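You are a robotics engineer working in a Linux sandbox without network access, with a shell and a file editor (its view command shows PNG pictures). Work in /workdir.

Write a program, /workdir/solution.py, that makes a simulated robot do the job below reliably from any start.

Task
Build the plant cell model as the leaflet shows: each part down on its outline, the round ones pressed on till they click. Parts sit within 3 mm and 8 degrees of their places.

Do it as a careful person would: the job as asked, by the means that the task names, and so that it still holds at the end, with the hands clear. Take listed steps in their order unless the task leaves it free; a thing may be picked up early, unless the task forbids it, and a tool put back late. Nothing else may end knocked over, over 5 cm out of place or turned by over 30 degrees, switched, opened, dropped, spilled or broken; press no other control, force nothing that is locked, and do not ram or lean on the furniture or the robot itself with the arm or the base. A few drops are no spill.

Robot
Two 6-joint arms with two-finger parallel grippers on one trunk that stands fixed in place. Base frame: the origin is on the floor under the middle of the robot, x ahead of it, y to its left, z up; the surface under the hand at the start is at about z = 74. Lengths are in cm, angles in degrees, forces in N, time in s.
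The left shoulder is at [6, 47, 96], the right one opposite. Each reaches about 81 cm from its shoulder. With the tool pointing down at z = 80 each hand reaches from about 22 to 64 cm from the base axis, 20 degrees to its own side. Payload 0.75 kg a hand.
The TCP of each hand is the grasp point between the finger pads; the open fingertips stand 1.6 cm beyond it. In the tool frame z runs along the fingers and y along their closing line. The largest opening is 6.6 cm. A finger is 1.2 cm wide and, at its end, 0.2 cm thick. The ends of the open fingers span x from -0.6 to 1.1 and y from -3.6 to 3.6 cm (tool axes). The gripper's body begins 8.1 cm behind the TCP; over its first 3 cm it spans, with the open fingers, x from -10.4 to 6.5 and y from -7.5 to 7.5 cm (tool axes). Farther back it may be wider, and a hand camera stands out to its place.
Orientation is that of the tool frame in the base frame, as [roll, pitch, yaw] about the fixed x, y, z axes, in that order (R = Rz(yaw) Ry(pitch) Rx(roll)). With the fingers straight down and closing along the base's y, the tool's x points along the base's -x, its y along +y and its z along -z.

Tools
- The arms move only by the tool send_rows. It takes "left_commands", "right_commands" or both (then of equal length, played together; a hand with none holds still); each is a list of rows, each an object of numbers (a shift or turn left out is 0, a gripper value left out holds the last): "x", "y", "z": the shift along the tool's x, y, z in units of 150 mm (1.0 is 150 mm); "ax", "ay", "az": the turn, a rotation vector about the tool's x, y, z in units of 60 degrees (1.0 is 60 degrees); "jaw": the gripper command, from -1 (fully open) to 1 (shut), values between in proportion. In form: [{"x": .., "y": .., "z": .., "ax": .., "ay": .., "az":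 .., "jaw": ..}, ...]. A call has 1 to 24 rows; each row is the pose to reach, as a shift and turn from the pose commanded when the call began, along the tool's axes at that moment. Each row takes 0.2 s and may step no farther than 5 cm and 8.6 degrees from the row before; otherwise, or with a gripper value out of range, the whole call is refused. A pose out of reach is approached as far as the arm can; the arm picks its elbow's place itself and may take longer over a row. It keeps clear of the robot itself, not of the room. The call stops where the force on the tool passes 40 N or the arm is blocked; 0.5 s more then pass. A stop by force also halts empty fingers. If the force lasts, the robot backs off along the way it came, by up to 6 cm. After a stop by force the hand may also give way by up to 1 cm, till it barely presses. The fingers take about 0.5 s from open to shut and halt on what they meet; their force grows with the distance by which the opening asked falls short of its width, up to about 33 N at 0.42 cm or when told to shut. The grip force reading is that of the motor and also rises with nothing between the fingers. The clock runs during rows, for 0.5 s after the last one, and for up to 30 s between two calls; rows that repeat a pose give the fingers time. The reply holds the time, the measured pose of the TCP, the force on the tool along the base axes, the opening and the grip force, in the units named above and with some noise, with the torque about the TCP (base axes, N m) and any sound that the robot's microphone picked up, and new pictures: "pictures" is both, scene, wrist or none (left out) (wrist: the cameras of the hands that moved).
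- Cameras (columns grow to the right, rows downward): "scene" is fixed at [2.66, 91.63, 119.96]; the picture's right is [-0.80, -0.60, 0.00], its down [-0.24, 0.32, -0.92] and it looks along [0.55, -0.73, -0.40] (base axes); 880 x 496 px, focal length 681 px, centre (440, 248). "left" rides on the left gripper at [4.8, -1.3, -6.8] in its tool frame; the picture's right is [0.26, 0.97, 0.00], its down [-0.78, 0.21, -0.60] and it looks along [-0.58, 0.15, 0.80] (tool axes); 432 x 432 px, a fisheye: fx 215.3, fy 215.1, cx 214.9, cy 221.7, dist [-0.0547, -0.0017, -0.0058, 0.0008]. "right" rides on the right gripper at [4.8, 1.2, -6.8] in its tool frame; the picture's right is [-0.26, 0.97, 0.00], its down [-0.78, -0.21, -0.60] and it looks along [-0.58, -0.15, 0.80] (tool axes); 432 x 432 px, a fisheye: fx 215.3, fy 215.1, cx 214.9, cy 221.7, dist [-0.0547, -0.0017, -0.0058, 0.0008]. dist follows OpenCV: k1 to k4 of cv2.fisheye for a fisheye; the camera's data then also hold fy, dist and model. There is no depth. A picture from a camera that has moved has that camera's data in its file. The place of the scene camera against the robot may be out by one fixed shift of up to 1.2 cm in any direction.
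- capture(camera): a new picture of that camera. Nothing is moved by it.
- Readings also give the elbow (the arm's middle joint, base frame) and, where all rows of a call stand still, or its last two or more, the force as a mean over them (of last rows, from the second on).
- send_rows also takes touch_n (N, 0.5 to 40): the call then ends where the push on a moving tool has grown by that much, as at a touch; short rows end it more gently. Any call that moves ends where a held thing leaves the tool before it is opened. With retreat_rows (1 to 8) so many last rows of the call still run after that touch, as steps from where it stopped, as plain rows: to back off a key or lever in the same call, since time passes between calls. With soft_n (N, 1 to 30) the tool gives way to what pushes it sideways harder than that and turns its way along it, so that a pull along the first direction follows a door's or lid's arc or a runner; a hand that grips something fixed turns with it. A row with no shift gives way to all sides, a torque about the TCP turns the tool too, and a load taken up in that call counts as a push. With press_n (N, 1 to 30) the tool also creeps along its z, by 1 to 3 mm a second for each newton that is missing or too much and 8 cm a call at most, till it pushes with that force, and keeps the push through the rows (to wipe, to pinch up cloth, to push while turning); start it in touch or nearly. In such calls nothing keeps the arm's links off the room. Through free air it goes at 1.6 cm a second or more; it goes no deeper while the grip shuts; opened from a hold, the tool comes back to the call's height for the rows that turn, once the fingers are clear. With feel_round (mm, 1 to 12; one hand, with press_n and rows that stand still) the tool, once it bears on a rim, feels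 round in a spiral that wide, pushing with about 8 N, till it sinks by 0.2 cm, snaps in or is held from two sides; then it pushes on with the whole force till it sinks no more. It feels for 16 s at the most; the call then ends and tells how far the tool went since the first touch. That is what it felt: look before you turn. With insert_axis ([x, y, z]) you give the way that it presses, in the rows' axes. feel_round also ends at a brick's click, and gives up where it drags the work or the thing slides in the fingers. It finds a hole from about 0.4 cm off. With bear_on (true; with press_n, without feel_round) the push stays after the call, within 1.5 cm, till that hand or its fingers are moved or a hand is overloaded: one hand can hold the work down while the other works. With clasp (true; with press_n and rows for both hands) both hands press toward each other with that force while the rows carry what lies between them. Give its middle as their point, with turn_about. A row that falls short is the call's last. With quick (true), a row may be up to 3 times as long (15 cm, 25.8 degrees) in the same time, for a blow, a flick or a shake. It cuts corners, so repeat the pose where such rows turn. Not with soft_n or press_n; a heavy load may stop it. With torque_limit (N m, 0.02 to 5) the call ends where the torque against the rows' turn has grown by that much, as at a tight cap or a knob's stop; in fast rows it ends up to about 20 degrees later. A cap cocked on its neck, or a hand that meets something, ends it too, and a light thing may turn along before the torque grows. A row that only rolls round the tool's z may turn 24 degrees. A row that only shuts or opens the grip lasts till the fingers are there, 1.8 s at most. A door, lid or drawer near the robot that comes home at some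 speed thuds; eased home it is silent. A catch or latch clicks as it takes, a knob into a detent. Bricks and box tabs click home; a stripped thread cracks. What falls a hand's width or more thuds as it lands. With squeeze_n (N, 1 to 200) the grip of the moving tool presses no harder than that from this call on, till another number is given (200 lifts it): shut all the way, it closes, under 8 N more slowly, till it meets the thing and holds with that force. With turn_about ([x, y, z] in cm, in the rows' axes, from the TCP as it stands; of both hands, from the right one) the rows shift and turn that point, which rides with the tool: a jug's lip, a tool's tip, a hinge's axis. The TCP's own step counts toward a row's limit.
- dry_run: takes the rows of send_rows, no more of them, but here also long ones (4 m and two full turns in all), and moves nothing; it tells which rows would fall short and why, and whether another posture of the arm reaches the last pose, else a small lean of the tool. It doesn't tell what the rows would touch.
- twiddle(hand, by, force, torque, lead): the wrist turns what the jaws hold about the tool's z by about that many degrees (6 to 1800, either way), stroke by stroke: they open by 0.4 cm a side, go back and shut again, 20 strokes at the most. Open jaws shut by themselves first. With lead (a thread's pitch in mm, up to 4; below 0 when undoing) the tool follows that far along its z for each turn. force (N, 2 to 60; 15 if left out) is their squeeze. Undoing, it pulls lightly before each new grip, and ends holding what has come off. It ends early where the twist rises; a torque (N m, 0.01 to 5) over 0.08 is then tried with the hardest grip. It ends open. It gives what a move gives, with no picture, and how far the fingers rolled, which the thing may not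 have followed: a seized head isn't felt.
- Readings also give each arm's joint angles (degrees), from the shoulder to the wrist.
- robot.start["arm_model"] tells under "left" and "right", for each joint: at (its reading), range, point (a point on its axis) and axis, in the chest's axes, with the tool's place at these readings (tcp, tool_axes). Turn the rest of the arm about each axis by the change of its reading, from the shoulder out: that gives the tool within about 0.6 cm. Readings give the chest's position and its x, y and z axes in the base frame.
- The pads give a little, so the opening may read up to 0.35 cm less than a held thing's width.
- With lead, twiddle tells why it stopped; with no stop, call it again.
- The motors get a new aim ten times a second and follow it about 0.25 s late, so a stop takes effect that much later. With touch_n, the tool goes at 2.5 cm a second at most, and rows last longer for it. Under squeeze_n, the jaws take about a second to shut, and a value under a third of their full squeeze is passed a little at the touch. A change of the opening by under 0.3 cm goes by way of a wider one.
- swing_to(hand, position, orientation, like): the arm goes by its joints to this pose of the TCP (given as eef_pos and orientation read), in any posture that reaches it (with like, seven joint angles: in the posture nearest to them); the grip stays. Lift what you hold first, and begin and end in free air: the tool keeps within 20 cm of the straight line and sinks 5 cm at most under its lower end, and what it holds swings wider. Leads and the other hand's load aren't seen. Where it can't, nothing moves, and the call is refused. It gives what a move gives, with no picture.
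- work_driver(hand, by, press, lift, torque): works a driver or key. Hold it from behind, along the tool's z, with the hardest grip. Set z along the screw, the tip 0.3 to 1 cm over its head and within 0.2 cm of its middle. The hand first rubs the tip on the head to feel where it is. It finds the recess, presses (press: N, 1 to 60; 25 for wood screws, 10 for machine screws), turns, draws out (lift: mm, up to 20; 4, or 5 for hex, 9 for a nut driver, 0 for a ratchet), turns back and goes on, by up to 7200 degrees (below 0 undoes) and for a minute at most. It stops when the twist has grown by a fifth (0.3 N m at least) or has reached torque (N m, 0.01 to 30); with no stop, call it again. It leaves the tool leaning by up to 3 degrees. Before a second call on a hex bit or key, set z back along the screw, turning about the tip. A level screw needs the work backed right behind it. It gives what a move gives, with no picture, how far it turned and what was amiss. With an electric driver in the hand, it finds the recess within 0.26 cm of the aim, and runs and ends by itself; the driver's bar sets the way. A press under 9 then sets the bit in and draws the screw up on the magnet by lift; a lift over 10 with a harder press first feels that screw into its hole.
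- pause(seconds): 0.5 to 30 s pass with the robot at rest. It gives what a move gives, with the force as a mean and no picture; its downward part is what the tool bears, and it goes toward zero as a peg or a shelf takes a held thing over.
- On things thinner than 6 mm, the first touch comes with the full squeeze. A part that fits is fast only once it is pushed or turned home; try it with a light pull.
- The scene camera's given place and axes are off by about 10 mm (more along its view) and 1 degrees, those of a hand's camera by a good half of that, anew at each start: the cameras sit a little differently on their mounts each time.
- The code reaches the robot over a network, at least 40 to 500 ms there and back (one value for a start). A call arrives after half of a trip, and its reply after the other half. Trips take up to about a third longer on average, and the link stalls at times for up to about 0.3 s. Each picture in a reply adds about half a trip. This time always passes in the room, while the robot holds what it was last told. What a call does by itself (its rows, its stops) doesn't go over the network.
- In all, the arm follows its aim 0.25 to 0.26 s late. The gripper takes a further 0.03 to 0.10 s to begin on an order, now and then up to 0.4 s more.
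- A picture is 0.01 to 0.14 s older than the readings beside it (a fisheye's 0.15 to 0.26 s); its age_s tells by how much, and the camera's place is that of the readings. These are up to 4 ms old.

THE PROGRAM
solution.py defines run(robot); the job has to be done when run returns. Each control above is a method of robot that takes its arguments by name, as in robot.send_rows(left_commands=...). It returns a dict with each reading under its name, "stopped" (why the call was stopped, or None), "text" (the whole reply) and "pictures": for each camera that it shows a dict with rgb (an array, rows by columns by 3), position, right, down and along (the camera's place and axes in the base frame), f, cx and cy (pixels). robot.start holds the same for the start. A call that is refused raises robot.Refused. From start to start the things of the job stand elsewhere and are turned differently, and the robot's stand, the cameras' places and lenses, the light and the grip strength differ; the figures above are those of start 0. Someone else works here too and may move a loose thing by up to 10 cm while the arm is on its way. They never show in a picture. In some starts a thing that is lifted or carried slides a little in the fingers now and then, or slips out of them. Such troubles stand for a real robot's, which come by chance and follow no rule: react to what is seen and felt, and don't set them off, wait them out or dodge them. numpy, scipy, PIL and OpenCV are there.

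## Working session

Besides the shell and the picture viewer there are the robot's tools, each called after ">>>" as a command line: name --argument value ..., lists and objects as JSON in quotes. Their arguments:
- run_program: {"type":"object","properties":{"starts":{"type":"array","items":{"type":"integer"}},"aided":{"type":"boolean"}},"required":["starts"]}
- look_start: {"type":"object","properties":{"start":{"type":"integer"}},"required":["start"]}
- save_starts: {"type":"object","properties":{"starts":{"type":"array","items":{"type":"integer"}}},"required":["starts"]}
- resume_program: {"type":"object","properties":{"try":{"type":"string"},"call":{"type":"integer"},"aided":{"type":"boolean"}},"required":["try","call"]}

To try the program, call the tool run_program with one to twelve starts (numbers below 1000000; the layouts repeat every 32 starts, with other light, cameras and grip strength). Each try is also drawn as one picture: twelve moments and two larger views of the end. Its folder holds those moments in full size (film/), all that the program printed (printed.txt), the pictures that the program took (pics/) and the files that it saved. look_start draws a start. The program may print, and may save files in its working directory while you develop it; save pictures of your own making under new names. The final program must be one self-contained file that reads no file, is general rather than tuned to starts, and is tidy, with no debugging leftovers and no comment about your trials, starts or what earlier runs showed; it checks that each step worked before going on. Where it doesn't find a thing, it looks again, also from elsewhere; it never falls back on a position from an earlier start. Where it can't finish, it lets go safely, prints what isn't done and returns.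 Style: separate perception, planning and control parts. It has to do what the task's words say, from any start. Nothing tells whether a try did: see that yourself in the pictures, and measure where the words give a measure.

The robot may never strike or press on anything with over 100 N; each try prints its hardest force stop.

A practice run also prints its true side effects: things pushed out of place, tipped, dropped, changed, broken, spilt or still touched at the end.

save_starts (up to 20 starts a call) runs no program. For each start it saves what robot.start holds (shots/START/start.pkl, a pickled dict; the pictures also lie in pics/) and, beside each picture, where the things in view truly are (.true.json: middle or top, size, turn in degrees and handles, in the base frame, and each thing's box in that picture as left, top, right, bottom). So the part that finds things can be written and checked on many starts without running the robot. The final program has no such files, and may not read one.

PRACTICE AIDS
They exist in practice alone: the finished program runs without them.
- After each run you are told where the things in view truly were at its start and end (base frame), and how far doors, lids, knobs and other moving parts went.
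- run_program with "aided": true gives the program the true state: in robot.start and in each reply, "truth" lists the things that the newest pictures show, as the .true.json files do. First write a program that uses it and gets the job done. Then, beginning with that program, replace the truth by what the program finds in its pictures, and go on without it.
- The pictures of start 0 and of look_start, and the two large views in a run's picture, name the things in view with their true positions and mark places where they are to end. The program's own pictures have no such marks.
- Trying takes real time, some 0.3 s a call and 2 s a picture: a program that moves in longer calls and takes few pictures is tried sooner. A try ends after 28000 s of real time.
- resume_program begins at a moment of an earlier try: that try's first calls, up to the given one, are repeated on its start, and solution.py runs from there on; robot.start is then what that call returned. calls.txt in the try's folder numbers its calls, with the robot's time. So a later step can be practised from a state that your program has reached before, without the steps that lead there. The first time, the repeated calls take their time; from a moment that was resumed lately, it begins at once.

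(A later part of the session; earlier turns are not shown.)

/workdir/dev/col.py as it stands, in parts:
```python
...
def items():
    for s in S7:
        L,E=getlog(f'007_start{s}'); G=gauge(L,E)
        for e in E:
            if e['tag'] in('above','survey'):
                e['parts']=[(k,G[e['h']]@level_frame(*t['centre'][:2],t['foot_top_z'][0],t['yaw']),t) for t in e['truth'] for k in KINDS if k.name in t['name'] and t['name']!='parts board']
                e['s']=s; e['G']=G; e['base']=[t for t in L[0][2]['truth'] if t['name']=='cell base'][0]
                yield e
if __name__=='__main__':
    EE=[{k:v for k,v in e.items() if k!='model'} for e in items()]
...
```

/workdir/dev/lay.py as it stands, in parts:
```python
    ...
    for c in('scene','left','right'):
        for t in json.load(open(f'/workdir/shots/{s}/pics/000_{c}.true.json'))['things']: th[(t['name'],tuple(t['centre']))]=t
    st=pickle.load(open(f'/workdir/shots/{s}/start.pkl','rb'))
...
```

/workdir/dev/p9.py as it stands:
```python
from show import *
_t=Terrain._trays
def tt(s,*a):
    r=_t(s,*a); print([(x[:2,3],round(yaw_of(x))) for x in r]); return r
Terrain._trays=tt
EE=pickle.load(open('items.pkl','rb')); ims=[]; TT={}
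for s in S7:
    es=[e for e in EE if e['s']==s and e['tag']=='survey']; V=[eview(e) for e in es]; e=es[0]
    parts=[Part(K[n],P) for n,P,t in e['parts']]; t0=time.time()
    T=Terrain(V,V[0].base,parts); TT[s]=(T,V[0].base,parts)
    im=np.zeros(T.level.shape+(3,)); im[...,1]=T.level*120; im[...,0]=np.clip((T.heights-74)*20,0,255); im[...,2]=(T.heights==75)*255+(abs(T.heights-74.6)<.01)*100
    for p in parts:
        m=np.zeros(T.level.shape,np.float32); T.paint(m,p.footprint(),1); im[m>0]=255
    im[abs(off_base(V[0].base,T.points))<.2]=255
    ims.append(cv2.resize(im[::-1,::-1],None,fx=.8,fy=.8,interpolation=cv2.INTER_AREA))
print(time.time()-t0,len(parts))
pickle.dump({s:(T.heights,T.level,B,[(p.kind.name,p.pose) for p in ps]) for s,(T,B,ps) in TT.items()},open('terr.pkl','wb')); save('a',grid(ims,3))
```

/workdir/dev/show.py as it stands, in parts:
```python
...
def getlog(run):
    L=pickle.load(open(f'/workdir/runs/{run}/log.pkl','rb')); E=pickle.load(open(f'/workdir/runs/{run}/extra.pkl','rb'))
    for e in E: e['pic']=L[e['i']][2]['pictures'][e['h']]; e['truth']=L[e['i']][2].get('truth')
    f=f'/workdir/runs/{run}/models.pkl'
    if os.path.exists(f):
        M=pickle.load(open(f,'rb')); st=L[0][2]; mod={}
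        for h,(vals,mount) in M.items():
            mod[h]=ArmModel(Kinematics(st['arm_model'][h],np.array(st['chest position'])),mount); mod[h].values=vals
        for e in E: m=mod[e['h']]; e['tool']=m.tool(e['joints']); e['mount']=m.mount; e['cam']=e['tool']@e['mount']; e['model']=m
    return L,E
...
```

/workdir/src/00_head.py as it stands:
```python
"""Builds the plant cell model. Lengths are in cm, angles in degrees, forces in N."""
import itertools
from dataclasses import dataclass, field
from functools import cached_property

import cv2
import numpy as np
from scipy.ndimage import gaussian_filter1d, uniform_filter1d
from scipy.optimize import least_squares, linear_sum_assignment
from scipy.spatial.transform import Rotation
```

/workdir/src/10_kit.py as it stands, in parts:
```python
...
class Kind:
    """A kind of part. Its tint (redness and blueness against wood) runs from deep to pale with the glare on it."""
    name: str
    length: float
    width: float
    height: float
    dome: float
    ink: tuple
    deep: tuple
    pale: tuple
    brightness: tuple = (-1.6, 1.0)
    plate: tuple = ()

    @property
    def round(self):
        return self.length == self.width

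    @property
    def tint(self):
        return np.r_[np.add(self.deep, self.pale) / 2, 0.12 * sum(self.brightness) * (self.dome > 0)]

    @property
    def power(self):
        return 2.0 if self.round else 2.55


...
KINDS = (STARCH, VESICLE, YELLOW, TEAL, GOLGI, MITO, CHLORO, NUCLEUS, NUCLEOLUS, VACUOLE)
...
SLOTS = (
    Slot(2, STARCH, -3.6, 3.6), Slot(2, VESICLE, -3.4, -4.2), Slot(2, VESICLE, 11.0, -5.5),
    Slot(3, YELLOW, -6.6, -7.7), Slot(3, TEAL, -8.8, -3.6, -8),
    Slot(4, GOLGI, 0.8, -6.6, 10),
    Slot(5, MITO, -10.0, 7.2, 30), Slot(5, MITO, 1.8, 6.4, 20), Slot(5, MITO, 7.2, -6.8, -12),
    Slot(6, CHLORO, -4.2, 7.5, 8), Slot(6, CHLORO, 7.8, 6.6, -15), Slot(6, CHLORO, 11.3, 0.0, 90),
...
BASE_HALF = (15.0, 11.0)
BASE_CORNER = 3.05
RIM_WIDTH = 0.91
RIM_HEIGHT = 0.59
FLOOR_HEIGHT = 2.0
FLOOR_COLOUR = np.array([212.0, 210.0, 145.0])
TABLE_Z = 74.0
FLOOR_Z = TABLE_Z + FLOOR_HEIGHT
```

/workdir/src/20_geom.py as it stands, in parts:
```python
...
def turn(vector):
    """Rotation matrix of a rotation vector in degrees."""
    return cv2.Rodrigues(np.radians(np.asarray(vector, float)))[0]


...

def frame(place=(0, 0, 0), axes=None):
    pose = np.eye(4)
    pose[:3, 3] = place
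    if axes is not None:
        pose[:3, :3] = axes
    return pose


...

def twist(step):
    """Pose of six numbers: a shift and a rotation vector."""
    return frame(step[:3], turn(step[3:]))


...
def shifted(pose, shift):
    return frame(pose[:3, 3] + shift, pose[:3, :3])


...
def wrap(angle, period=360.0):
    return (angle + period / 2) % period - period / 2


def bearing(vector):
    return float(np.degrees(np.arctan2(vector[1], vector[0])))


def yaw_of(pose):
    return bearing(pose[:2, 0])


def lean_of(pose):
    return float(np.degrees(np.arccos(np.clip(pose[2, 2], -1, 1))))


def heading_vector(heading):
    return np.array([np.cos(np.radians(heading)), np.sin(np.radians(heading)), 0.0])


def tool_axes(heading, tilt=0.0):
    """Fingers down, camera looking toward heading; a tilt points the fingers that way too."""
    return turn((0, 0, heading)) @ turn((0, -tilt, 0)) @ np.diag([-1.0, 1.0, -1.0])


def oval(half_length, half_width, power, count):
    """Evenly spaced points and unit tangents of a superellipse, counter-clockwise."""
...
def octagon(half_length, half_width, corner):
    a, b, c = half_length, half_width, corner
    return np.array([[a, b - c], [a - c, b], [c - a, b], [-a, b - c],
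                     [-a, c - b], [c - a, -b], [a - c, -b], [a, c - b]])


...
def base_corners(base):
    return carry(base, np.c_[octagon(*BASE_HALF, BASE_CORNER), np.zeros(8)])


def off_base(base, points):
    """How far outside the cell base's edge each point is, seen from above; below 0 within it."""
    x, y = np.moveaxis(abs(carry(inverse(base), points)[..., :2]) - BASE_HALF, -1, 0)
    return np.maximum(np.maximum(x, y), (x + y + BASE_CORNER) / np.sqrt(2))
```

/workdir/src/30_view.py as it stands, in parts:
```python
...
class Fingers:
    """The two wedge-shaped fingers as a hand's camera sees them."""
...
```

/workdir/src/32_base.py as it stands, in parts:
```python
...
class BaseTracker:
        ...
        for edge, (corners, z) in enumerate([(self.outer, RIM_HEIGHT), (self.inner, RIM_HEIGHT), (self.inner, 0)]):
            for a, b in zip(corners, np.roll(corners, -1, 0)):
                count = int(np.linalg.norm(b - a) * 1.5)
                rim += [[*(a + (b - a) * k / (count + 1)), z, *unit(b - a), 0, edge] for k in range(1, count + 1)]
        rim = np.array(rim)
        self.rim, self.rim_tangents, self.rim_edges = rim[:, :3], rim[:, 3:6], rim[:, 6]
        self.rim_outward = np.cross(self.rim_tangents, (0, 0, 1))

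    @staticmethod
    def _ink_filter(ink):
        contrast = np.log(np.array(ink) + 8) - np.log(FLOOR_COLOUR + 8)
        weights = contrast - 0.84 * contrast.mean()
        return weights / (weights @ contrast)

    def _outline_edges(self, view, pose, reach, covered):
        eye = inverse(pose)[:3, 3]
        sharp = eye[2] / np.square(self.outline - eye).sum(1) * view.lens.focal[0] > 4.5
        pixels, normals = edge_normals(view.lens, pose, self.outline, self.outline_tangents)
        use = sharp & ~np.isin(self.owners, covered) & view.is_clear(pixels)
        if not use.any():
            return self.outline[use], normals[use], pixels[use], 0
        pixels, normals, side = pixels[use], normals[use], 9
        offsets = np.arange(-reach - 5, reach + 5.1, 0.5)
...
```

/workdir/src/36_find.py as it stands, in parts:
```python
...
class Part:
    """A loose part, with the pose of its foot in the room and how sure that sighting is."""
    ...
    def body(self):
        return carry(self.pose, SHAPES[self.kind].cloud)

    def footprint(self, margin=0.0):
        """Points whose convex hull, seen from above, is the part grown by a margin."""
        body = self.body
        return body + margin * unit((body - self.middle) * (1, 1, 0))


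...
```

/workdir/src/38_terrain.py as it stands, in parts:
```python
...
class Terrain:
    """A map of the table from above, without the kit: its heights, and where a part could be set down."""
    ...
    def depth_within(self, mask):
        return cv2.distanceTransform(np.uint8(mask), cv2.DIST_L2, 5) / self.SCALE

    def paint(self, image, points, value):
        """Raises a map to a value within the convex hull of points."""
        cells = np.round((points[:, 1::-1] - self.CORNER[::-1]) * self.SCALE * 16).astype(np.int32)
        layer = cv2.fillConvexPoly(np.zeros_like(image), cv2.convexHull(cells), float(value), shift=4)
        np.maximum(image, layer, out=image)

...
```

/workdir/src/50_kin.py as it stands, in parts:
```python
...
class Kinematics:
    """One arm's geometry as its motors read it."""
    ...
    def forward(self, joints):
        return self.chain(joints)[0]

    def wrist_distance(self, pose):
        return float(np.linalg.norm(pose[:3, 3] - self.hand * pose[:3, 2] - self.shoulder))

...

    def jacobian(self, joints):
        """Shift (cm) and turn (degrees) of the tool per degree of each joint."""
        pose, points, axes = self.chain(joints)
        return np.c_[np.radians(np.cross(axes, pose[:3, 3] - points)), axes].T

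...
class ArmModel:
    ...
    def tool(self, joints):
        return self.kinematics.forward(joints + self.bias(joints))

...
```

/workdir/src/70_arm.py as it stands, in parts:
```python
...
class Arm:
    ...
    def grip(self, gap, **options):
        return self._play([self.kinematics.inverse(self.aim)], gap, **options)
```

```bash
cd /workdir; python3 - <<'EOF'
p='src/20_geom.py'; s=open(p).read()
a=s.index("def frame("); b=s.index("def twist(step)")
s=s[:a]+'''def frame(place=(0, 0, 0), axes=np.eye(3)):
    """A pose as a 4 x 4 matrix, or a stack of them."""
    pose = np.zeros(np.broadcast_shapes(np.shape(place)[:-1], np.shape(axes)[:-2]) + (4, 4))
    pose[..., :3, :3], pose[..., :3, 3], pose[..., 3, 3] = axes, place, 1
    return pose


def level_axes(yaw):
    c, s = np.cos(np.radians(yaw)), np.sin(np.radians(yaw))
    return np.stack([c, -s, 0 * c, s, c, 0 * c, 0 * c, 0 * c, 1 + 0 * c], -1).reshape(np.shape(yaw) + (3, 3))


def level_frame(x, y, z, yaw):
    return frame((x, y, z), level_axes(yaw))


def levelled(pose, z):
    return level_frame(*pose[:2, 3], z, yaw_of(pose))


'''+s[b:]
s=s.replace('''    return frame(pose[:3, 3] + shift, pose[:3, :3])
''','''    return frame(pose[..., :3, 3] + shift, pose[..., :3, :3])


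def raised(pose, height):
    return shifted(pose, (0, 0, height))


def apart(first, second):
    """The distance between two poses, seen from above."""
    return np.linalg.norm(first[..., :2, 3] - second[..., :2, 3], axis=-1)
''')
s=s.replace("    return float(np.degrees(np.arctan2(vector[1], vector[0])))","    return np.degrees(np.arctan2(vector[1], vector[0]))")
s=s.replace("    return float(np.degrees(np.arccos(np.clip(pose[2, 2], -1, 1))))","    return np.degrees(np.arccos(np.clip(pose[..., 2, 2], -1, 1)))")
s=s.replace('''    return turn((0, 0, heading)) @ turn((0, -tilt, 0)) @ np.diag([-1.0, 1.0, -1.0])''','''    c, s = np.cos(np.radians(tilt)), np.sin(np.radians(tilt))
    tilted = np.stack([-c, 0 * c, s, 0 * c, 1 + 0 * c, 0 * c, -s, 0 * c, -c], -1)
    return level_axes(heading) @ tilted.reshape(np.shape(tilt) + (3, 3))


def tilt_of(tool):
    return 180 - lean_of(tool)''')
s=s.replace("    return np.array([np.cos(np.radians(heading)), np.sin(np.radians(heading)), 0.0])","    return level_axes(heading)[..., 0]")
open(p,'w').write(s)
p='src/50_kin.py'; s=open(p).read()
a=s.index("    def wrist_distance("); b=s.index("    def jacobian(")
s=s[:a]+'''    def wrist(self, pose):
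        """From the shoulder to the wrist."""
        return pose[..., :3, 3] - self.hand * pose[..., :3, 2] - self.shoulder

    def inverse(self, pose):
        """Joint angles of a pose, or of a stack of poses, elbow up; the arm stretches toward a pose out of reach."""
        x, y, z = np.moveaxis(self.wrist(pose), -1, 0)
        a, b = self.upper_arm, self.forearm
        bend = np.arccos(np.clip((x * x + y * y + z * z - a * a - b * b) / (2 * a * b), -1, 1))
        waist, lift = bearing((x, y)), bearing((z, np.hypot(x, y))) - bearing((a + b * np.cos(bend), b * np.sin(bend)))
        forearm = tool_axes(waist, 180 - lift - np.degrees(bend))
        rest = np.moveaxis(np.swapaxes(forearm, -1, -2) @ pose[..., :3, :3], (-2, -1), (0, 1))
        hand = bearing(rest[:2, 2]), bearing((rest[2, 2], np.hypot(*rest[:2, 2]))), bearing((-rest[2, 0], rest[2, 1]))
        return np.stack([waist, lift - self.crank, np.degrees(bend) + self.crank, *hand], -1) * self.axes.sum(1)

'''+s[b:]
open(p,'w').write(s)
p='src/10_kit.py'; s=open(p).read()
s=s.replace('''    @property
    def power(self):''','''    @property
    def grip_height(self):
        """How far above the part's foot the fingertips should stay."""
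        return 0.3 if self.dome else 0.7 if self.plate else 0.45

    @property
    def power(self):''')
s=s.replace("RIM_HEIGHT = 0.59\n","RIM_HEIGHT = 0.59\nPEG_HEIGHT = 0.7\n")
open(p,'w').write(s)
EOF
cat > src/60_plan.py <<'EOF'
# ======================================================================
# Planning
# ======================================================================

WIDEST_GAP = 6.6
GRIP_POINT = np.array([0.3, 0.0, 1.0])
TILTS = np.array([-20, -10, 0, 10, 15, 20, 25, 30, 35, 40, 44, 48, 52])
HEADINGS = np.arange(0, 360, 15)
HOP_COST = 3.0


@dataclass
class Bench:
    """What is known of the table: the cell base, the loose parts and the slots that hold their parts."""
    base: np.ndarray
    terrain: Terrain = None
    parts: list = field(default_factory=list)
    placed: list = field(default_factory=list)

    @property
    def open_slots(self):
        return [slot for slot in SLOTS if slot not in self.placed]

    def loose(self, kind):
        return [part for part in self.parts if part.kind == kind]

    def ground(self, points):
        return np.where(off_base(self.base, points) < 0, FLOOR_Z, self.terrain.at(self.terrain.heights, points))


class Obstacles:
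    """Height maps of all that a hand must keep clear of, but for the part that it handles."""

    BODY = np.array([[x, y, -8.1] for x in (-10.4, -6, -2, 2.5, 6.5) for y in (-7, -3.5, 0, 3.5, 7)] + [[5.5, 0, -6.3]])
    FINGER = np.array([[x, y, Fingers.TIP - depth] for depth in (0, 0.6, 1.3, 2.2, 3.4, 4.8)
                       for x in (-0.17 - 0.36 * depth, 0.3, 0.82 + 0.2 * depth)
                       for y in (0.1 * depth, 0.18 + 0.44 * depth)])

    def __init__(self, bench, without=None):
        terrain = self.terrain = bench.terrain
        inside = -off_base(bench.base, terrain.points)
        self.kit = np.float32((FLOOR_Z + RIM_HEIGHT * (inside < RIM_WIDTH)) * (inside > 0))
        for part in bench.parts + [Part(slot.kind, bench.base @ slot.pose) for slot in bench.placed]:
            if part is not without:
                terrain.paint(self.kit, part.footprint(), part.body[:, 2].max())
        self.kit_grown, self.terrain_grown = (cv2.dilate(heights, np.ones((15, 15)))
                                              for heights in (self.kit, terrain.heights))

    def _sinks(self, heights, tools, points):
        """How deep the points of each tool pose sink into a height map."""
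        placed = points @ np.swapaxes(tools[..., :3, :3], -1, -2) + tools[..., None, :3, 3]
        return (self.terrain.at(heights, placed) - placed[..., 2]).max(-1)

    def _fingers(self, gap):
        finger = self.FINGER + (0, gap / 2, 0)
        return np.vstack([finger, finger * (1, -1, 1)])

    def cost(self, tools, gap=None):
        """The cost of coming near things with the hand's body and, given their gap, with its fingers."""
        checks = [(self.kit_grown, self.BODY, 0.8, 5), (self.terrain_grown, self.BODY, 0.5, 1)]
        if gap is not None:
            checks += [(self.kit, self._fingers(gap), 0, 10), (self.terrain.heights, self._fingers(gap), 0, 2)]
        return sum(weight * np.maximum(self._sinks(heights, tools, points) + margin, 0)
                   for heights, points, margin, weight in checks)

    def headroom(self, tools, gap, load=np.zeros((0, 3))):
        """How far the hand, with the points of its load, stays above everything along a path of tool poses."""
        points = np.vstack([self.BODY, self._fingers(gap), load])
        return -self._sinks(np.maximum(self.kit_grown, self.terrain_grown), tools, points).max()

    def free_spots(self, radius, keep_clear=None):
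        """Places on bare, level ground with that much room all round."""
        terrain, taken = self.terrain, np.float32(self.kit > 0)
        if keep_clear is not None:
            terrain.paint(taken, keep_clear, 1)
        free = (terrain.depth_within(terrain.level) > radius + 1) & (terrain.depth_within(taken == 0) > radius + 2.5)
        spots = np.dstack([terrain.points[..., :2], terrain.heights])
        return spots[::8, ::8][free[::8, ::8]]


def strain(kinematics, tools):
    """The cost of an arm's posture at tool poses and just above them; infinite where it can't work."""
    costs = []
    for poses in (tools, raised(tools, 4)):
        joints, stretch = kinematics.inverse(poses), np.linalg.norm(kinematics.wrist(poses), axis=-1)
        roll, bend = abs(joints[..., 3]), joints[..., 4]
        fits = ((joints > kinematics.limits[:, 0] + 6) & (joints < kinematics.limits[:, 1] - 6)).all(-1)
        fits &= (stretch < kinematics.upper_arm + kinematics.forearm - 0.6) & (bend > 9) & (roll < 105)
        awkward = [np.maximum(stretch - 55, 0) / 4, np.maximum(32 - stretch, 0) / 6, roll / 100,
                   np.maximum(28 - bend, 0) / 14, np.maximum(abs(joints[..., 5]) - 120, 0) / 60]
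        costs.append(np.where(fits, np.square(awkward).sum(0), np.inf))
    return np.maximum(*costs) + np.square(tilt_of(tools) / 35)


def grips(height, headings, tilts):
    """Tool poses, in the frame of a thing's foot, that grip its middle with the fingertips at that height."""
    axes, angle = tool_axes(headings, tilts), np.radians(tilts)
    rise = height + (Fingers.TIP - GRIP_POINT[2]) * np.cos(angle) + 0.5 * abs(np.sin(angle))
    return frame(np.multiply.outer(rise, (0, 0, 1)) - axes @ GRIP_POINT, axes)


def width_across(kind, skew):
    """A part's width between fingers whose heading is skewed against its length."""
    ring = oval(kind.length / 2, kind.width / 2, kind.power, 96)[0] @ level_axes(skew)
    return 2 * abs(ring[abs(ring[:, 0]) < 1.0, 1]).max()


def fitting_yaws(kind):
    return HEADINGS if kind.round else np.array([0, 180])


@dataclass
class Pick:
    """A way to take a part: the tool's pose in the part's frame, and how wide to open."""
    cost: float
    arm: object
    part: Part
    grip: np.ndarray
    gap: float


@dataclass
class Put:
    """A way to put a held part down: its pose in the room, on its slot or on a spot of the table."""
    cost: float
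    pose: np.ndarray
    on_slot: bool


class Route:
    """The cheapest ways to bring a part to its slot, set down and taken anew on the way where one grip won't do."""

    def __init__(self, arms, bench, slot, part=None, pull=None):
        """Given a pull of the base, the part is only taken out of its way."""
        self.arms, self.kind, self.pull = arms, slot.kind, pull
        self.obstacles = Obstacles(bench, without=part)
        self.goal = shifted(bench.base, (-pull.distance if pull else 0, 0, 0)) @ slot.pose
        tools = self.goal @ grips(self.kind.grip_height, fitting_yaws(self.kind)[:, None], TILTS)
        self.direct = np.array([self._cost_at_slot(arm, tools).min(0) for arm in arms])

    def _cost_at_slot(self, arm, tools):
        cost = 1.5 * strain(arm.kinematics, tools)
        return cost if self.pull else cost + self.obstacles.cost(tools, self.kind.width + 0.8)

    def _cost_at_spots(self, arm, tools):
        cost = strain(arm.kinematics, tools)
        cost[cost < np.inf] += self.obstacles.cost(tools[cost < np.inf])
        return cost

    @cached_property
    def spots(self):
        return self.obstacles.free_spots(self.kind.length / 2, self.pull.swept if self.pull else None)

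    @cached_property
    def onward(self):
        """The cost to go of a part lying at each spot in each yaw, and of one held by each arm at each tilt."""
        tools = frame(self.spots)[:, None, None] @ grips(self.kind.grip_height, HEADINGS[:, None], TILTS)
        costs = np.array([self._cost_at_spots(arm, tools) for arm in self.arms])
        alike = len(fitting_yaws(self.kind))
        costs = costs.reshape(len(self.arms), -1, alike, len(HEADINGS) // alike, len(TILTS)).min(2)
        held = self.direct
        for _ in range(3):
            lying = HOP_COST + (costs + np.minimum(held, self.direct)[:, None, None]).min((0, 3))
            held = (costs + lying[..., None]).min((1, 2), initial=np.inf)
        return np.tile(lying, alike), held

    def _picks(self, part, onward, onward_by_hop):
        kind, picks = self.kind, []
        for skew in (0,) if kind.round else (0, -15, 15, -30, 30, -45, 45, 90):
            width = width_across(kind, skew)
            choices = grips(kind.grip_height, skew + fitting_yaws(kind)[:, None], TILTS)
            tools, rest = part.pose @ choices, onward_by_hop + 2 if skew == 90 else onward + (skew / 16) ** 2
            for room, penalty in ((2.0, 0), (1.1, 0.7)) if width < WIDEST_GAP - 0.6 else ():
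                gap = min(width + room, WIDEST_GAP)
                nearness = self.obstacles.cost(tools, gap) + penalty
                for arm, cost in zip(self.arms, rest):
                    cost = cost + strain(arm.kinematics, tools) + nearness
                    picks.append(Pick(cost.min(), arm, part, choices[best_of(cost)], gap))
        return picks

    def pick(self, part, favourite=None):
        """The best way to take the part; the arm that is at work already is slightly favoured."""
        def cheapest(picks):
            return min(picks, key=lambda pick: pick.cost - 0.3 * (pick.arm is favourite))

        if not self.pull:
            pick = cheapest(self._picks(part, self.direct, self.direct + np.inf))
            if pick.cost < self.direct.min() + HOP_COST + 1:
                return pick
        by_hop = self.onward[1]
        return cheapest(self._picks(part, by_hop if self.pull else np.minimum(by_hop, self.direct), by_hop))

    def put(self, arm, held):
        """The best place for the part that an arm holds, with the pose held in its tool."""
        best = Put(np.inf, self.goal, True)
        if not self.pull:
            poses = self.goal @ frame(axes=level_axes(fitting_yaws(self.kind)))
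            costs = self._cost_at_slot(arm, poses @ inverse(held))
            best = Put(costs.min(), poses[costs.argmin()], True)
        if best.cost > self.direct.min() + HOP_COST and len(self.spots):
            poses = frame(self.spots[:, None], level_axes(HEADINGS))
            costs = self._cost_at_spots(arm, poses @ inverse(held)) + self.onward[0] + 0.02 * apart(poses, arm.tool)
            if costs.min() < best.cost:
                best = Put(costs.min(), poses[best_of(costs)], False)
        return best


def best_of(costs):
    return np.unravel_index(costs.argmin(), costs.shape)


@dataclass
class Pull:
    """A way to draw the cell base nearer by its rim; grip is the tool's pose in the base's frame."""
    cost: float
    distance: float
    arm: object = None
    grip: np.ndarray = None
    swept: np.ndarray = None
    blockers: list = ()


class PullPlanner:
    """Weighs drawing the cell base toward the robot, for slots that the arms reach only at a slant or not at all."""

    NEAREST = 23.0
    GAP = 2.6

    def __init__(self, arms, bench):
        self.arms, self.bench = arms, bench
        self.obstacles = Obstacles(bench)

    def _strains(self, kind, pose):
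        tools = pose @ grips(kind.grip_height, fitting_yaws(kind)[:, None], TILTS)
        return np.array([strain(arm.kinematics, tools).min(0) for arm in self.arms])

    def _effort(self, base):
        """Roughly what the open slots would cost with the base at that pose."""
        total = 0
        for kind in KINDS:
            takes = [self._strains(kind, part.pose) for part in self.bench.loose(kind)] or [0]
            puts = [1.5 * self._strains(kind, base @ slot.pose) for slot in self.bench.open_slots if slot.kind == kind]
            costs = np.array([[min((take + put).min(), put.min() + 2 * HOP_COST, 100) for take in takes] for put in puts])
            total += costs[linear_sum_assignment(costs)].sum() if puts else 0
        return total

    def _rim_grips(self):
        """Grips on the near rim, with a cost that grows with their distance from the line of the pull."""
        base = self.bench.base
        corners = np.c_[octagon(*np.subtract(BASE_HALF, RIM_WIDTH / 2), BASE_CORNER - 0.3 * RIM_WIDTH), np.zeros(8)]
        feet = np.array([frame(a + share * (b - a), level_axes(bearing(b - a)))
                         for a, b in zip(corners, np.roll(corners, -1, 0))
                         for share in np.linspace(0, 1, int(np.linalg.norm(b - a) / 1.3) + 1)[1:-1]])
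        offsets = feet[:, :3, 3] @ base[:3, :3].T
        near = (offsets[:, 0] < 0) & (abs(offsets[:, 1]) < 6)
        choices = feet[near, None, None] @ grips(0.15, np.array([[0], [180]]), TILTS[TILTS <= 30])
        return choices, np.square(offsets[near, 1] / 2.5)[:, None, None] + self._crowding(base @ choices)

    def _crowding(self, tools):
        return Obstacles(replace(self.bench, parts=[])).cost(tools, self.GAP)

    def best(self):
        bench, terrain = self.bench, self.bench.terrain
        corners, (choices, grip_costs) = base_corners(bench.base), self._rim_grips()
        pulls = [Pull(self._effort(bench.base), 0.0)]
        for distance in np.arange(corners[:, 0].min() - self.NEAREST, 3, -2.0):
            end = shifted(bench.base, (-distance, 0, 0))
            swept = np.vstack([corners, base_corners(end)])
            area = np.zeros(terrain.heights.shape, np.float32)
            terrain.paint(area, swept, 1)
            if (terrain.heights[area > 0] > TABLE_Z + 2).any():
                continue
            room = terrain.depth_within(area == 0)
            blockers = [part for part in bench.parts
                        if terrain.at(room, part.body).min() < 1.5 and off_base(bench.base, part.middle) > 0]
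            effort = self._effort(end) + 1.3 * HOP_COST * (1 + len(blockers)) + 0.1 * distance
            for arm in self.arms:
                costs = grip_costs + np.maximum(*(strain(arm.kinematics, base @ choices) for base in (bench.base, end)))
                pulls.append(Pull(effort + costs.min(), distance, arm, choices[best_of(costs)], swept, blockers))
        return min(pulls, key=lambda pull: pull.cost)


def choose_part(arms, bench, slot):
    """The loose part that suits a slot best, given the other open slots of its kind."""
    parts = bench.loose(slot.kind)
    slots = [other for other in bench.open_slots if other.kind == slot.kind]
    costs = np.array([[apart(part.pose, bench.base @ other.pose) ** 2 for part in parts] for other in slots])
    costs[slots.index(slot)] -= 1e6
    rows, columns = linear_sum_assignment(costs)
    return parts[columns[list(rows).index(slots.index(slot))]]
EOF
sed -i 's/from dataclasses import dataclass, field/from dataclasses import dataclass, field, replace/' src/00_head.py
cat > dev/q1.py <<'EOF'
from show import *
st=pickle.load(open('/workdir/shots/0/start.pkl','rb'))
class FA:
    def __init__(s,h): s.side=h; s.kinematics=Kinematics(st['arm_model'][h],np.array(st['chest position'])); s.tool=np.eye(4)
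arms=[FA('left'),FA('right')]
k=arms[0].kinematics; q=np.array([20,-10,100,25,70,-40.]); assert abs(k.inverse(k.forward(q))-q).max()<.05,k.inverse(k.forward(q))
TT=pickle.load(open('terr.pkl','rb'))
def mkbench(s):
    th={}
    for c in('scene','left','right'):
        for t in json.load(open(f'/workdir/shots/{s}/pics/000_{c}.true.json'))['things']: th[(t['name'],tuple(t['centre']))]=t
    B=[t for t in th.values() if 'base' in t['name']][0]; base=level_frame(*B['centre'][:2],76,B['yaw'])
    parts=[Part(k,level_frame(*t['centre'][:2],t['foot_top_z'][0],t['yaw'])) for t in th.values() for k in KINDS if k.name in t['name']]
    T=Terrain.__new__(Terrain); x,y=(c+np.arange(z*4)/4 for c,z in zip(T.CORNER,T.SIZE)); T.points=np.stack(np.broadcast_arrays(x[:,None],y[None],74.7),-1)
    if s in TT: T.heights,T.level=TT[s][:2]
    else:
        T.heights=np.full(T.points.shape[:2],74,np.float32); sp=np.zeros_like(T.heights); T.paint(sp,np.vstack([base_corners(base)]+[p.footprint(3) for p in parts]),1); T.level=sp>0
    return Bench(base,T,parts)
def hd(T): return f"h{bearing(-T[:2,0]):.0f}t{tilt_of(T):.0f}"
def bring(b,slot,part,pull=None):
    out=''
    for n in range(5):
        r=Route(arms,b,slot,part,pull); p=r.pick(part)
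        if p.cost==np.inf: return out+' FAIL'
        T=part.pose@p.grip; p.arm.tool=T; sk=wrap(bearing(-p.grip[:2,0]),180)*(not slot.kind.round)
        held=inverse(p.grip)
        if 1<abs(sk)<80: held=inverse(frame(axes=level_axes(-sk))@p.grip)
        u=r.put(p.arm,held); out+=f"{p.arm.side[0]}{tilt_of(T):.0f}"+(f"s{sk:.0f}" if abs(sk)>1 else '')+f"[{p.cost:.0f}]"
        if u.cost==np.inf: return out+' FAILPUT'
        if u.on_slot: b.parts.remove(part); b.placed.append(slot); return out
        part.pose=u.pose; out+=f">({u.pose[0,3]:.0f},{u.pose[1,3]:.0f})"
        if pull: return out
    return out+' LOOP'
if __name__=='__main__':
  for s in map(int,sys.argv[1:]):
    t0=time.time(); b=mkbench(s); pl=PullPlanner(arms,b).best(); out=[]
    for p in pl.blockers: out.append('clear '+p.kind.name[:4]+':'+bring(b,[x for x in SLOTS if x.kind==p.kind][0],p,pl))
    print(s,'pull',round(pl.distance),round(pl.cost),pl.arm and (pl.arm.side,hd(b.base@pl.grip),(b.base@pl.grip)[:3,3]-b.base[:3,3]),*out); b.base=shifted(b.base,(-pl.distance,0,0))
    print('   ',*[sl.kind.name[:4]+':'+bring(b,sl,choose_part(arms,b,sl)) for sl in SLOTS],round(time.time()-t0))
EOF
cd dev; python3 p9.py >/dev/null; (python3 q1.py 0 1 2 3 4 5 6 7 > /tmp/a.txt 2>&1 &  python3 q1.py 8 9 10 11 12 13 14 15 > /tmp/b.txt 2>&1; wait); cat /tmp/a.txt /tmp/b.txt
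```

```text
0 pull 22 32 ('left', 'h-95t0', array([-10.64,  -0.68,   1.75])) clear chlo:l10[3]>(40,32)
    star:r40[4] vesi:l0[0] vesi:r35[3] yell:l0[0] teal:l0[0] golg:r20[1] mito:l52s30[12]>(58,44)l0[0] mito:l0[0] mito:r10[0] chlo:l0[0] chlo:l0[0] chlo:r0[0] nucl:l15[1] nucl:l48[6] vacu:r20[1] 6
1 pull 17 21 ('left', 'h-90t10', array([-10.55,  -0.12,   1.86])) clear mito:l10[3]>(32,24) clear vesi:l0[3]>(36,22)
    star:r30[2] vesi:l0[0] vesi:r0[0] yell:l20[1] teal:l10[1] golg:r0[0] mito:l0[0] mito:l10[0] mito:r0[0] chlo:l0[0] chlo:r0[0] chlo:r0[0] nucl:l30[2] nucl:l0[0] vacu:r10[0] 4
2 pull 9 17 ('left', 'h-86t0', array([-14.54,  -0.61,   1.75]))
    star:r10[0] vesi:l0[0] vesi:r10[0] yell:l0[0] teal:l10[0] golg:r30[3] mito: FAIL mito:r0[0] mito:l10[4] chlo:r10[0] chlo:r0[0] chlo:l0[0] nucl:l15[1] nucl:l15[1] vacu:r10[0] 1
3 pull 0 34 None
    star:r15[1] vesi:l15[0] vesi:r30[2] yell:l40s15[5] teal:l0[0] golg:r10s-15[3] mito:l0[0] mito:l25s-90[6] mito:r10[0] chlo:l0[0] chlo:r10[6]>(34,-14)l30[2] chlo:r30s15[4] nucl:l20[1] nucl:l0[0] vacu:r20[2] 2
4 pull 17 15 ('right', 'h90t0', array([-10.55,   0.3 ,   1.75])) clear chlo:r0[3]>(36,-28)
    star:r0[0] vesi:l0[0] vesi:r20[1] yell:l0[0] teal:l0[0] golg:r0[0] mito:l10[0] mito:l25[2] mito:r10[0] chlo:l15[1] chlo:r0[0] chlo:r10[0] nucl:l10[0] nucl:l0[0] vacu:r0[0] 1
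5 pull 7 27 ('left', 'h-85t0', array([-14.53,  -0.86,   1.75]))
    star:r20[1] vesi:l20[1] vesi:r30[2] yell:l0[0] teal:l0[0] golg:r0[4]>(34,-10)l20[1] mito:l25[6]>(40,-8)r25[1] mito:r10[0] mito:l0[0] chlo:r15s-15[2] chlo:r0[0] chlo:l0[0] nucl:l10[0] nucl:l10[0] vacu:r20[2] 4
6 pull 0 38 None
    star:r0[0] vesi:r0[0] vesi:l20[5]>(34,10)r25[2] yell:r10[1] teal:l25s15[5]>(36,-2)r0[0] golg:r20[3] mito:r0[0] mito:r0[0] mito:l0[5]>(34,10)r25[2] chlo:r10[0] chlo:r0[0] chlo:r20[1] nucl: FAIL nucl:l20[4]>(38,-2)r0[0] vacu:r0[0] 8
7 pull 17 20 ('left', 'h-90t10', array([-10.55,  -0.12,   1.86])) clear chlo:l0[3]>(32,22) clear golg:r0[3]>(32,-20) clear vesi:l0[3]>(38,22)
    star:r20[1] vesi:l0[0] vesi:r10[0] yell:l0[0] teal:l0[0] golg:r0[0] mito:l0[0] mito:l10[0] mito:r0[0] chlo:l0[0] chlo:l20[2] chlo:r0[0] nucl:l0[0] nucl:l0[0] vacu:r10[0] 3
8 pull 9 22 ('right', 'h99t0', array([-14.74,   0.11,   1.75]))
    star:r10[0] vesi:r20[1] vesi:l10[0] yell:l0[0] teal:l25s30[5] golg:r20[1] mito:l0[4]>(24,14)r20[1] mito:r0[0] mito:l0[0] chlo:r0[0] chlo:r0[0] chlo:l0[0] nucl:l25[1] nucl:l25[1] vacu:r10[0] 5
9 pull 8 24 ('left', 'h-67t0', array([-15.75,  -0.11,   1.75]))
    star:r20[1] vesi:l44[5] vesi:r10[0] yell:l0[0] teal:l0[0] golg:r25[2] mito:l0[7]>(30,18)r40[4] mito:r10[0] mito:l0[0] chlo:l35s15[8]>(32,-16)r15[1] chlo:r0[0] chlo:r0[0] nucl:l30[2] nucl:l10[0] vacu:r10[0] 2
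10 pull 18 23 ('right', 'h86t0', array([-10.59,  -0.27,   1.75])) clear nucl:r0[3]>(36,-26)
    star:r0[0] vesi:l0[0] vesi:r10[0] yell: FAIL teal:l0[0] golg:r0[0] mito:l10[0] mito:l40s15[5] mito:r0[0] chlo:l20[1] chlo:r0[0] chlo:r10[1] nucl:l0[0] nucl:r10[0] vacu:r0[0] 3
11 pull 0 5 None
Traceback (most recent call last):
  File "/workdir/dev/q1.py", line 39, in <module>
    print('   ',*[sl.kind.name[:4]+':'+bring(b,sl,choose_part(arms,b,sl)) for sl in SLOTS],round(time.time()-t0))
                                                  ~~~~~~~~~~~^^^^^^^^^^^
  File "/workdir/src/60_plan.py", line 290, in choose_part
    return parts[columns[list(rows).index(slots.index(slot))]]
                         ~~~~~~~~~~~~~~~~^^^^^^^^^^^^^^^^^^^
ValueError: 0 is not in list
```

```bash
cd /workdir; python3 - <<'EOF'
p='src/60_plan.py'; s=open(p).read()
s=s.replace('''        held = self.direct
        for _ in range(3):
            lying = HOP_COST + (costs + np.minimum(held, self.direct)[:, None, None]).min((0, 3))
            held = (costs + lying[..., None]).min((1, 2), initial=np.inf)
''','''        held, leaning = self.direct, self._lean_cost(TILTS[:, None] - TILTS)
        for _ in range(3):
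            lying = HOP_COST + (costs + np.minimum(held, self.direct)[:, None, None]).min((0, 3))
            held = ((costs + lying[..., None]).min((1, 2), initial=np.inf)[:, None] + leaning).min(2)
''')
s=s.replace('''    @cached_property
    def spots(self):''','''    @staticmethod
    def _lean_cost(lean):
        """A part let go on the table at a slight lean settles by itself."""
        return np.where(abs(lean) <= 16, np.square(lean / 9), np.inf)

    @cached_property
    def spots(self):''')
a=s.index("        if best.cost > self.direct.min() + HOP_COST and len(self.spots):"); b=s.index("def best_of")
s=s[:a]+'''        if best.cost < self.direct.min() + HOP_COST or not len(self.spots):
            return best
        for lean in (0, -6, 6, -11, 11, -16, 16):
            axes = turn(lean * held[1, :3])
            rest = frame((0, 0, -(SHAPES[self.kind].cloud @ axes[2]).min()), axes)
            poses = frame(self.spots[:, None], level_axes(HEADINGS)) @ rest
            costs = (self._cost_at_spots(arm, poses @ inverse(held)) + self.onward[0] + self._lean_cost(lean)
                     + 0.02 * apart(poses, arm.tool))
            if costs.min() < best.cost:
                best = Put(costs.min(), poses[best_of(costs)], False)
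        return best


'''+s[b:]
s=s.replace('''        cost = 1.5 * strain(arm.kinematics, tools)
        return''','''        cost = strain_at_slot(arm.kinematics, tools)
        return''')
s=s.replace('''def grips(height''','''def strain_at_slot(kinematics, tools):
    """Fitting a part asks for a more upright hand than taking it."""
    return 1.5 * strain(kinematics, tools) + np.square(np.maximum(tilt_of(tools) - 22, 0) / 8)


def grips(height''')
s=s.replace('''    def _strains(self, kind, pose):
        tools = pose @ grips(kind.grip_height, fitting_yaws(kind)[:, None], TILTS)
        return np.array([strain(arm.kinematics, tools).min(0) for arm in self.arms])''','''    def _strains(self, measure, kind, pose):
        tools = pose @ grips(kind.grip_height, fitting_yaws(kind)[:, None], TILTS)
        return np.array([measure(arm.kinematics, tools).min(0) for arm in self.arms])''')
s=s.replace("[self._strains(kind, part.pose) for","[self._strains(strain, kind, part.pose) for")
s=s.replace("            puts = [1.5 * self._strains(kind, base @ slot.pose) for slot in self.bench.open_slots if slot.kind == kind]","            puts = [self._strains(strain_at_slot, kind, base @ slot.pose)\n                    for slot in self.bench.open_slots if slot.kind == kind]")
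open(p,'w').write(s)
p='dev/q1.py'; s=open(p).read()
s=s.replace('''part.pose=u.pose; out+=f">({u.pose[0,3]:.0f},{u.pose[1,3]:.0f})"''','''part.pose=levelled(u.pose,b.ground(u.pose[:3,3])); out+=f">({u.pose[0,3]:.0f},{u.pose[1,3]:.0f},{lean_of(u.pose):.0f})"''')
s=s.replace("for sl in SLOTS],round","for sl in SLOTS if b.loose(sl.kind)],round")
open(p,'w').write(s)
EOF
cd dev;  (python3 q1.py 0 2 3 5 6 8 9 > /tmp/a.txt 2>&1 &  python3 q1.py 10 11 12 13 14 15 > /tmp/b.txt 2>&1; wait); cat /tmp/a.txt /tmp/b.txt; python3 -c "
from q1 import *
print([p.kind.name[:4] for p in mkbench(11).parts])
b=mkbench(2); b.base=shifted(b.base,(-9,0,0)); p=choose_part(arms,b,SLOTS[6]); print(p.pose); r=Route(arms,b,SLOTS[6],p); print(r.direct,r.onward[1],len(r.spots))"
```

```text
0 pull 22 37 ('left', 'h-95t0', array([-10.64,  -0.68,   1.75])) clear chlo:l10[3]>(40,32,0)
    star:r0[3]>(30,-8,0)l10[0] vesi:l0[0] vesi:r35[5] yell:l0[0] teal:l0[0] golg:r20[1] mito:l52s30[12]>(60,50,6)l0[0] mito:l0[0] mito:r10[0] chlo:l0[0] chlo:l0[0] chlo:r0[0] nucl:l15[1] nucl:l48[8]>(60,44,6)l0[0] vacu:r20[1] 8
2 pull 9 18 ('left', 'h-86t0', array([-14.54,  -0.61,   1.75]))
    star:r10[0] vesi:l0[0] vesi:r10[0] yell:l0[0] teal:l10[0] golg:r30[4] mito: FAIL mito:r0[0] mito:l10[4] chlo:r10[0] chlo:r0[0] chlo:l0[0] nucl:l15[1] nucl:l15[1] vacu:r10[0] 1
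3 pull 3 36 ('left', 'h-100t0', array([-14.74,   0.14,   1.75]))
    star:r10[0] vesi:l10[0] vesi:r30[3] yell:l25s30[6] teal:l0[0] golg:r10s-15[3] mito:l0[0] mito:l25s-90[6] mito:r0[0] chlo:l0[0] chlo:r10[11]>(34,-16,0)l35[7] chlo:r20s15[3] nucl:l20[1] nucl:l0[0] vacu:r10[1] 3
5 pull 7 29 ('left', 'h-85t0', array([-14.53,  -0.86,   1.75]))
    star:r20[1] vesi:l20[1] vesi:r30[3] yell:l0[0] teal:l0[0] golg:r0[4]>(34,-10,0)l20[1] mito:l25[6]>(40,-8,0)r25[2] mito:r10[0] mito:l0[0] chlo:r15s-15[2] chlo:r0[0] chlo:l0[0] nucl:l10[0] nucl:l10[0] vacu:r20[2] 4
6 pull 0 38 None
    star:r0[0] vesi:r0[0] vesi:l20[5]>(34,10,0)r25[2] yell:r10[1] teal:l25s15[5]>(36,-2,0)r0[0] golg:r20[3] mito:r0[0] mito:r0[0] mito:l0[5]>(32,8,0)r20[2] chlo:r10[0] chlo:r0[0] chlo:r20[1] nucl: FAIL nucl:l20[4]>(38,-2,0)r0[0] vacu:r0[0] 8
8 pull 9 22 ('right', 'h99t0', array([-14.74,   0.11,   1.75]))
    star:r10[0] vesi:r20[1] vesi:l10[0] yell:l0[0] teal:l25s30[5] golg:r20[1] mito:l0[4]>(24,14,0)r20[1] mito:r0[0] mito:l0[0] chlo:r0[0] chlo:r0[0] chlo:l0[0] nucl:l25[2] nucl:l20[1] vacu:r10[0] 4
9 pull 8 27 ('left', 'h-67t0', array([-15.75,  -0.11,   1.75]))
    star:r20[1] vesi:l44[7]>(58,32,6)l0[0] vesi:r10[0] yell:l0[0] teal:l0[0] golg:r25[2] mito:l30[8]>(36,-14,6)r25[3] mito:r10[0] mito:l0[0] chlo:l30s15[7]>(32,-16,6)r15[1] chlo:r0[0] chlo:r0[0] nucl:l30[3] nucl:l10[0] vacu:r10[0] 3
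10 pull 18 24 ('right', 'h86t0', array([-10.59,  -0.27,   1.75])) clear nucl:r0[3]>(36,-26,0)
    star:r0[0] vesi:l0[0] vesi:r10[0] yell: FAIL teal:l0[0] golg:r0[0] mito:l10[0] mito:l44[9]>(60,16,6)l25[2] mito:r0[0] chlo:l20[1] chlo:r0[0] chlo:r10[1] nucl:l0[0] nucl:r10[0] vacu:r0[0] 4
11 pull 0 5 None
    star:r20[1] vesi:r10[0] yell:l0[0] teal:l0[0] golg:r20[1] mito:l0[0] mito:l20[2] mito:r0[0] chlo:l15[1] chlo:r0[0] chlo:r0[0] nucl:l0[0] nucl:l0[0] vacu:r0[0] 1
12 pull 8 12 ('left', 'h-92t10', array([-10.54,   0.25,   1.86]))
    star:l10[0] vesi:l0[0] vesi:r15[1] yell:l0[0] teal:l0[0] golg:r10[0] mito:l10[0] mito:l20[2] mito:r0[0] chlo:l20[1] chlo:r20[1] chlo:r10[0] nucl:l20[1] nucl:l0[0] vacu:r15[1] 1
13 pull 15 12 ('left', 'h-89t10', array([-10.54,  -0.31,   1.86])) clear nucl:l0[3]>(30,20,0)
    star:r15[1] vesi:l15[1] vesi:r0[0] yell:l0[0] teal:l0[0] golg:r0[0] mito:l0[0] mito:l10[1] mito:r0[0] chlo:l0[0] chlo:r0[0] chlo:r0[0] nucl:l0[0] nucl:l0[0] vacu:r15[1] 3
14 pull 19 20 ('left', 'h-89t0', array([-10.54,  -0.48,   1.75])) clear nucl:l0[3]>(44,32,0)
    star:r25[2] vesi:l0[0] vesi:r0[0] yell:l20[1] teal:l0[0] golg:r10[0] mito:l0[0] mito:l0[0] mito:r0[0] chlo:l40s90[8]>(60,38,0)l0[0] chlo:r10[0] chlo:r0[0] nucl:l0[0] nucl:l10[0] vacu:r10[0] 4
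15 pull 18 36 ('left', 'h-92t10', array([-10.54,   0.25,   1.86])) clear chlo:l0[3]>(32,24,0) clear mito:l0[3]>(44,26,0) clear star:r0[4]>(36,-16,0) clear nucl:l0[3]>(36,28,0)
    star:r20[1] vesi:l0[0] vesi:r0[1] yell:l0[0] teal:l10[1] golg:r0[0] mito:l0[0] mito:r20s90[7] mito:l0[0] chlo:l0[0] chlo:r0[0] chlo:r0[0] nucl:l40[6]>(58,34,0)l0[0] nucl:l0[0] vacu:r0[0] 4
['vacu', 'chlo', 'chlo', 'chlo', 'mito', 'mito', 'mito', 'golg', 'teal', 'yell', 'nucl', 'vesi', 'star', 'nucl']
[[-0.21  0.98 -0.   68.4 ]
 [-0.98 -0.21 -0.   37.4 ]
 [-0.   -0.    1.   74.  ]
 [ 0.    0.    0.    1.  ]]
[[  inf   inf   inf   inf   inf   inf   inf   inf   inf   inf   inf   inf   inf]
 [ 1.32  1.59   inf  0.95  0.41  0.5   0.92  2.13  4.72  8.93 13.08   inf   inf]] [[ inf  inf  inf  inf  inf  inf  inf  inf  inf  inf  inf  inf  inf]
 [3.92 3.67 3.59 3.67 3.78 3.92 4.1  4.4  4.71 5.04 5.27 5.57 5.9 ]] 139
```

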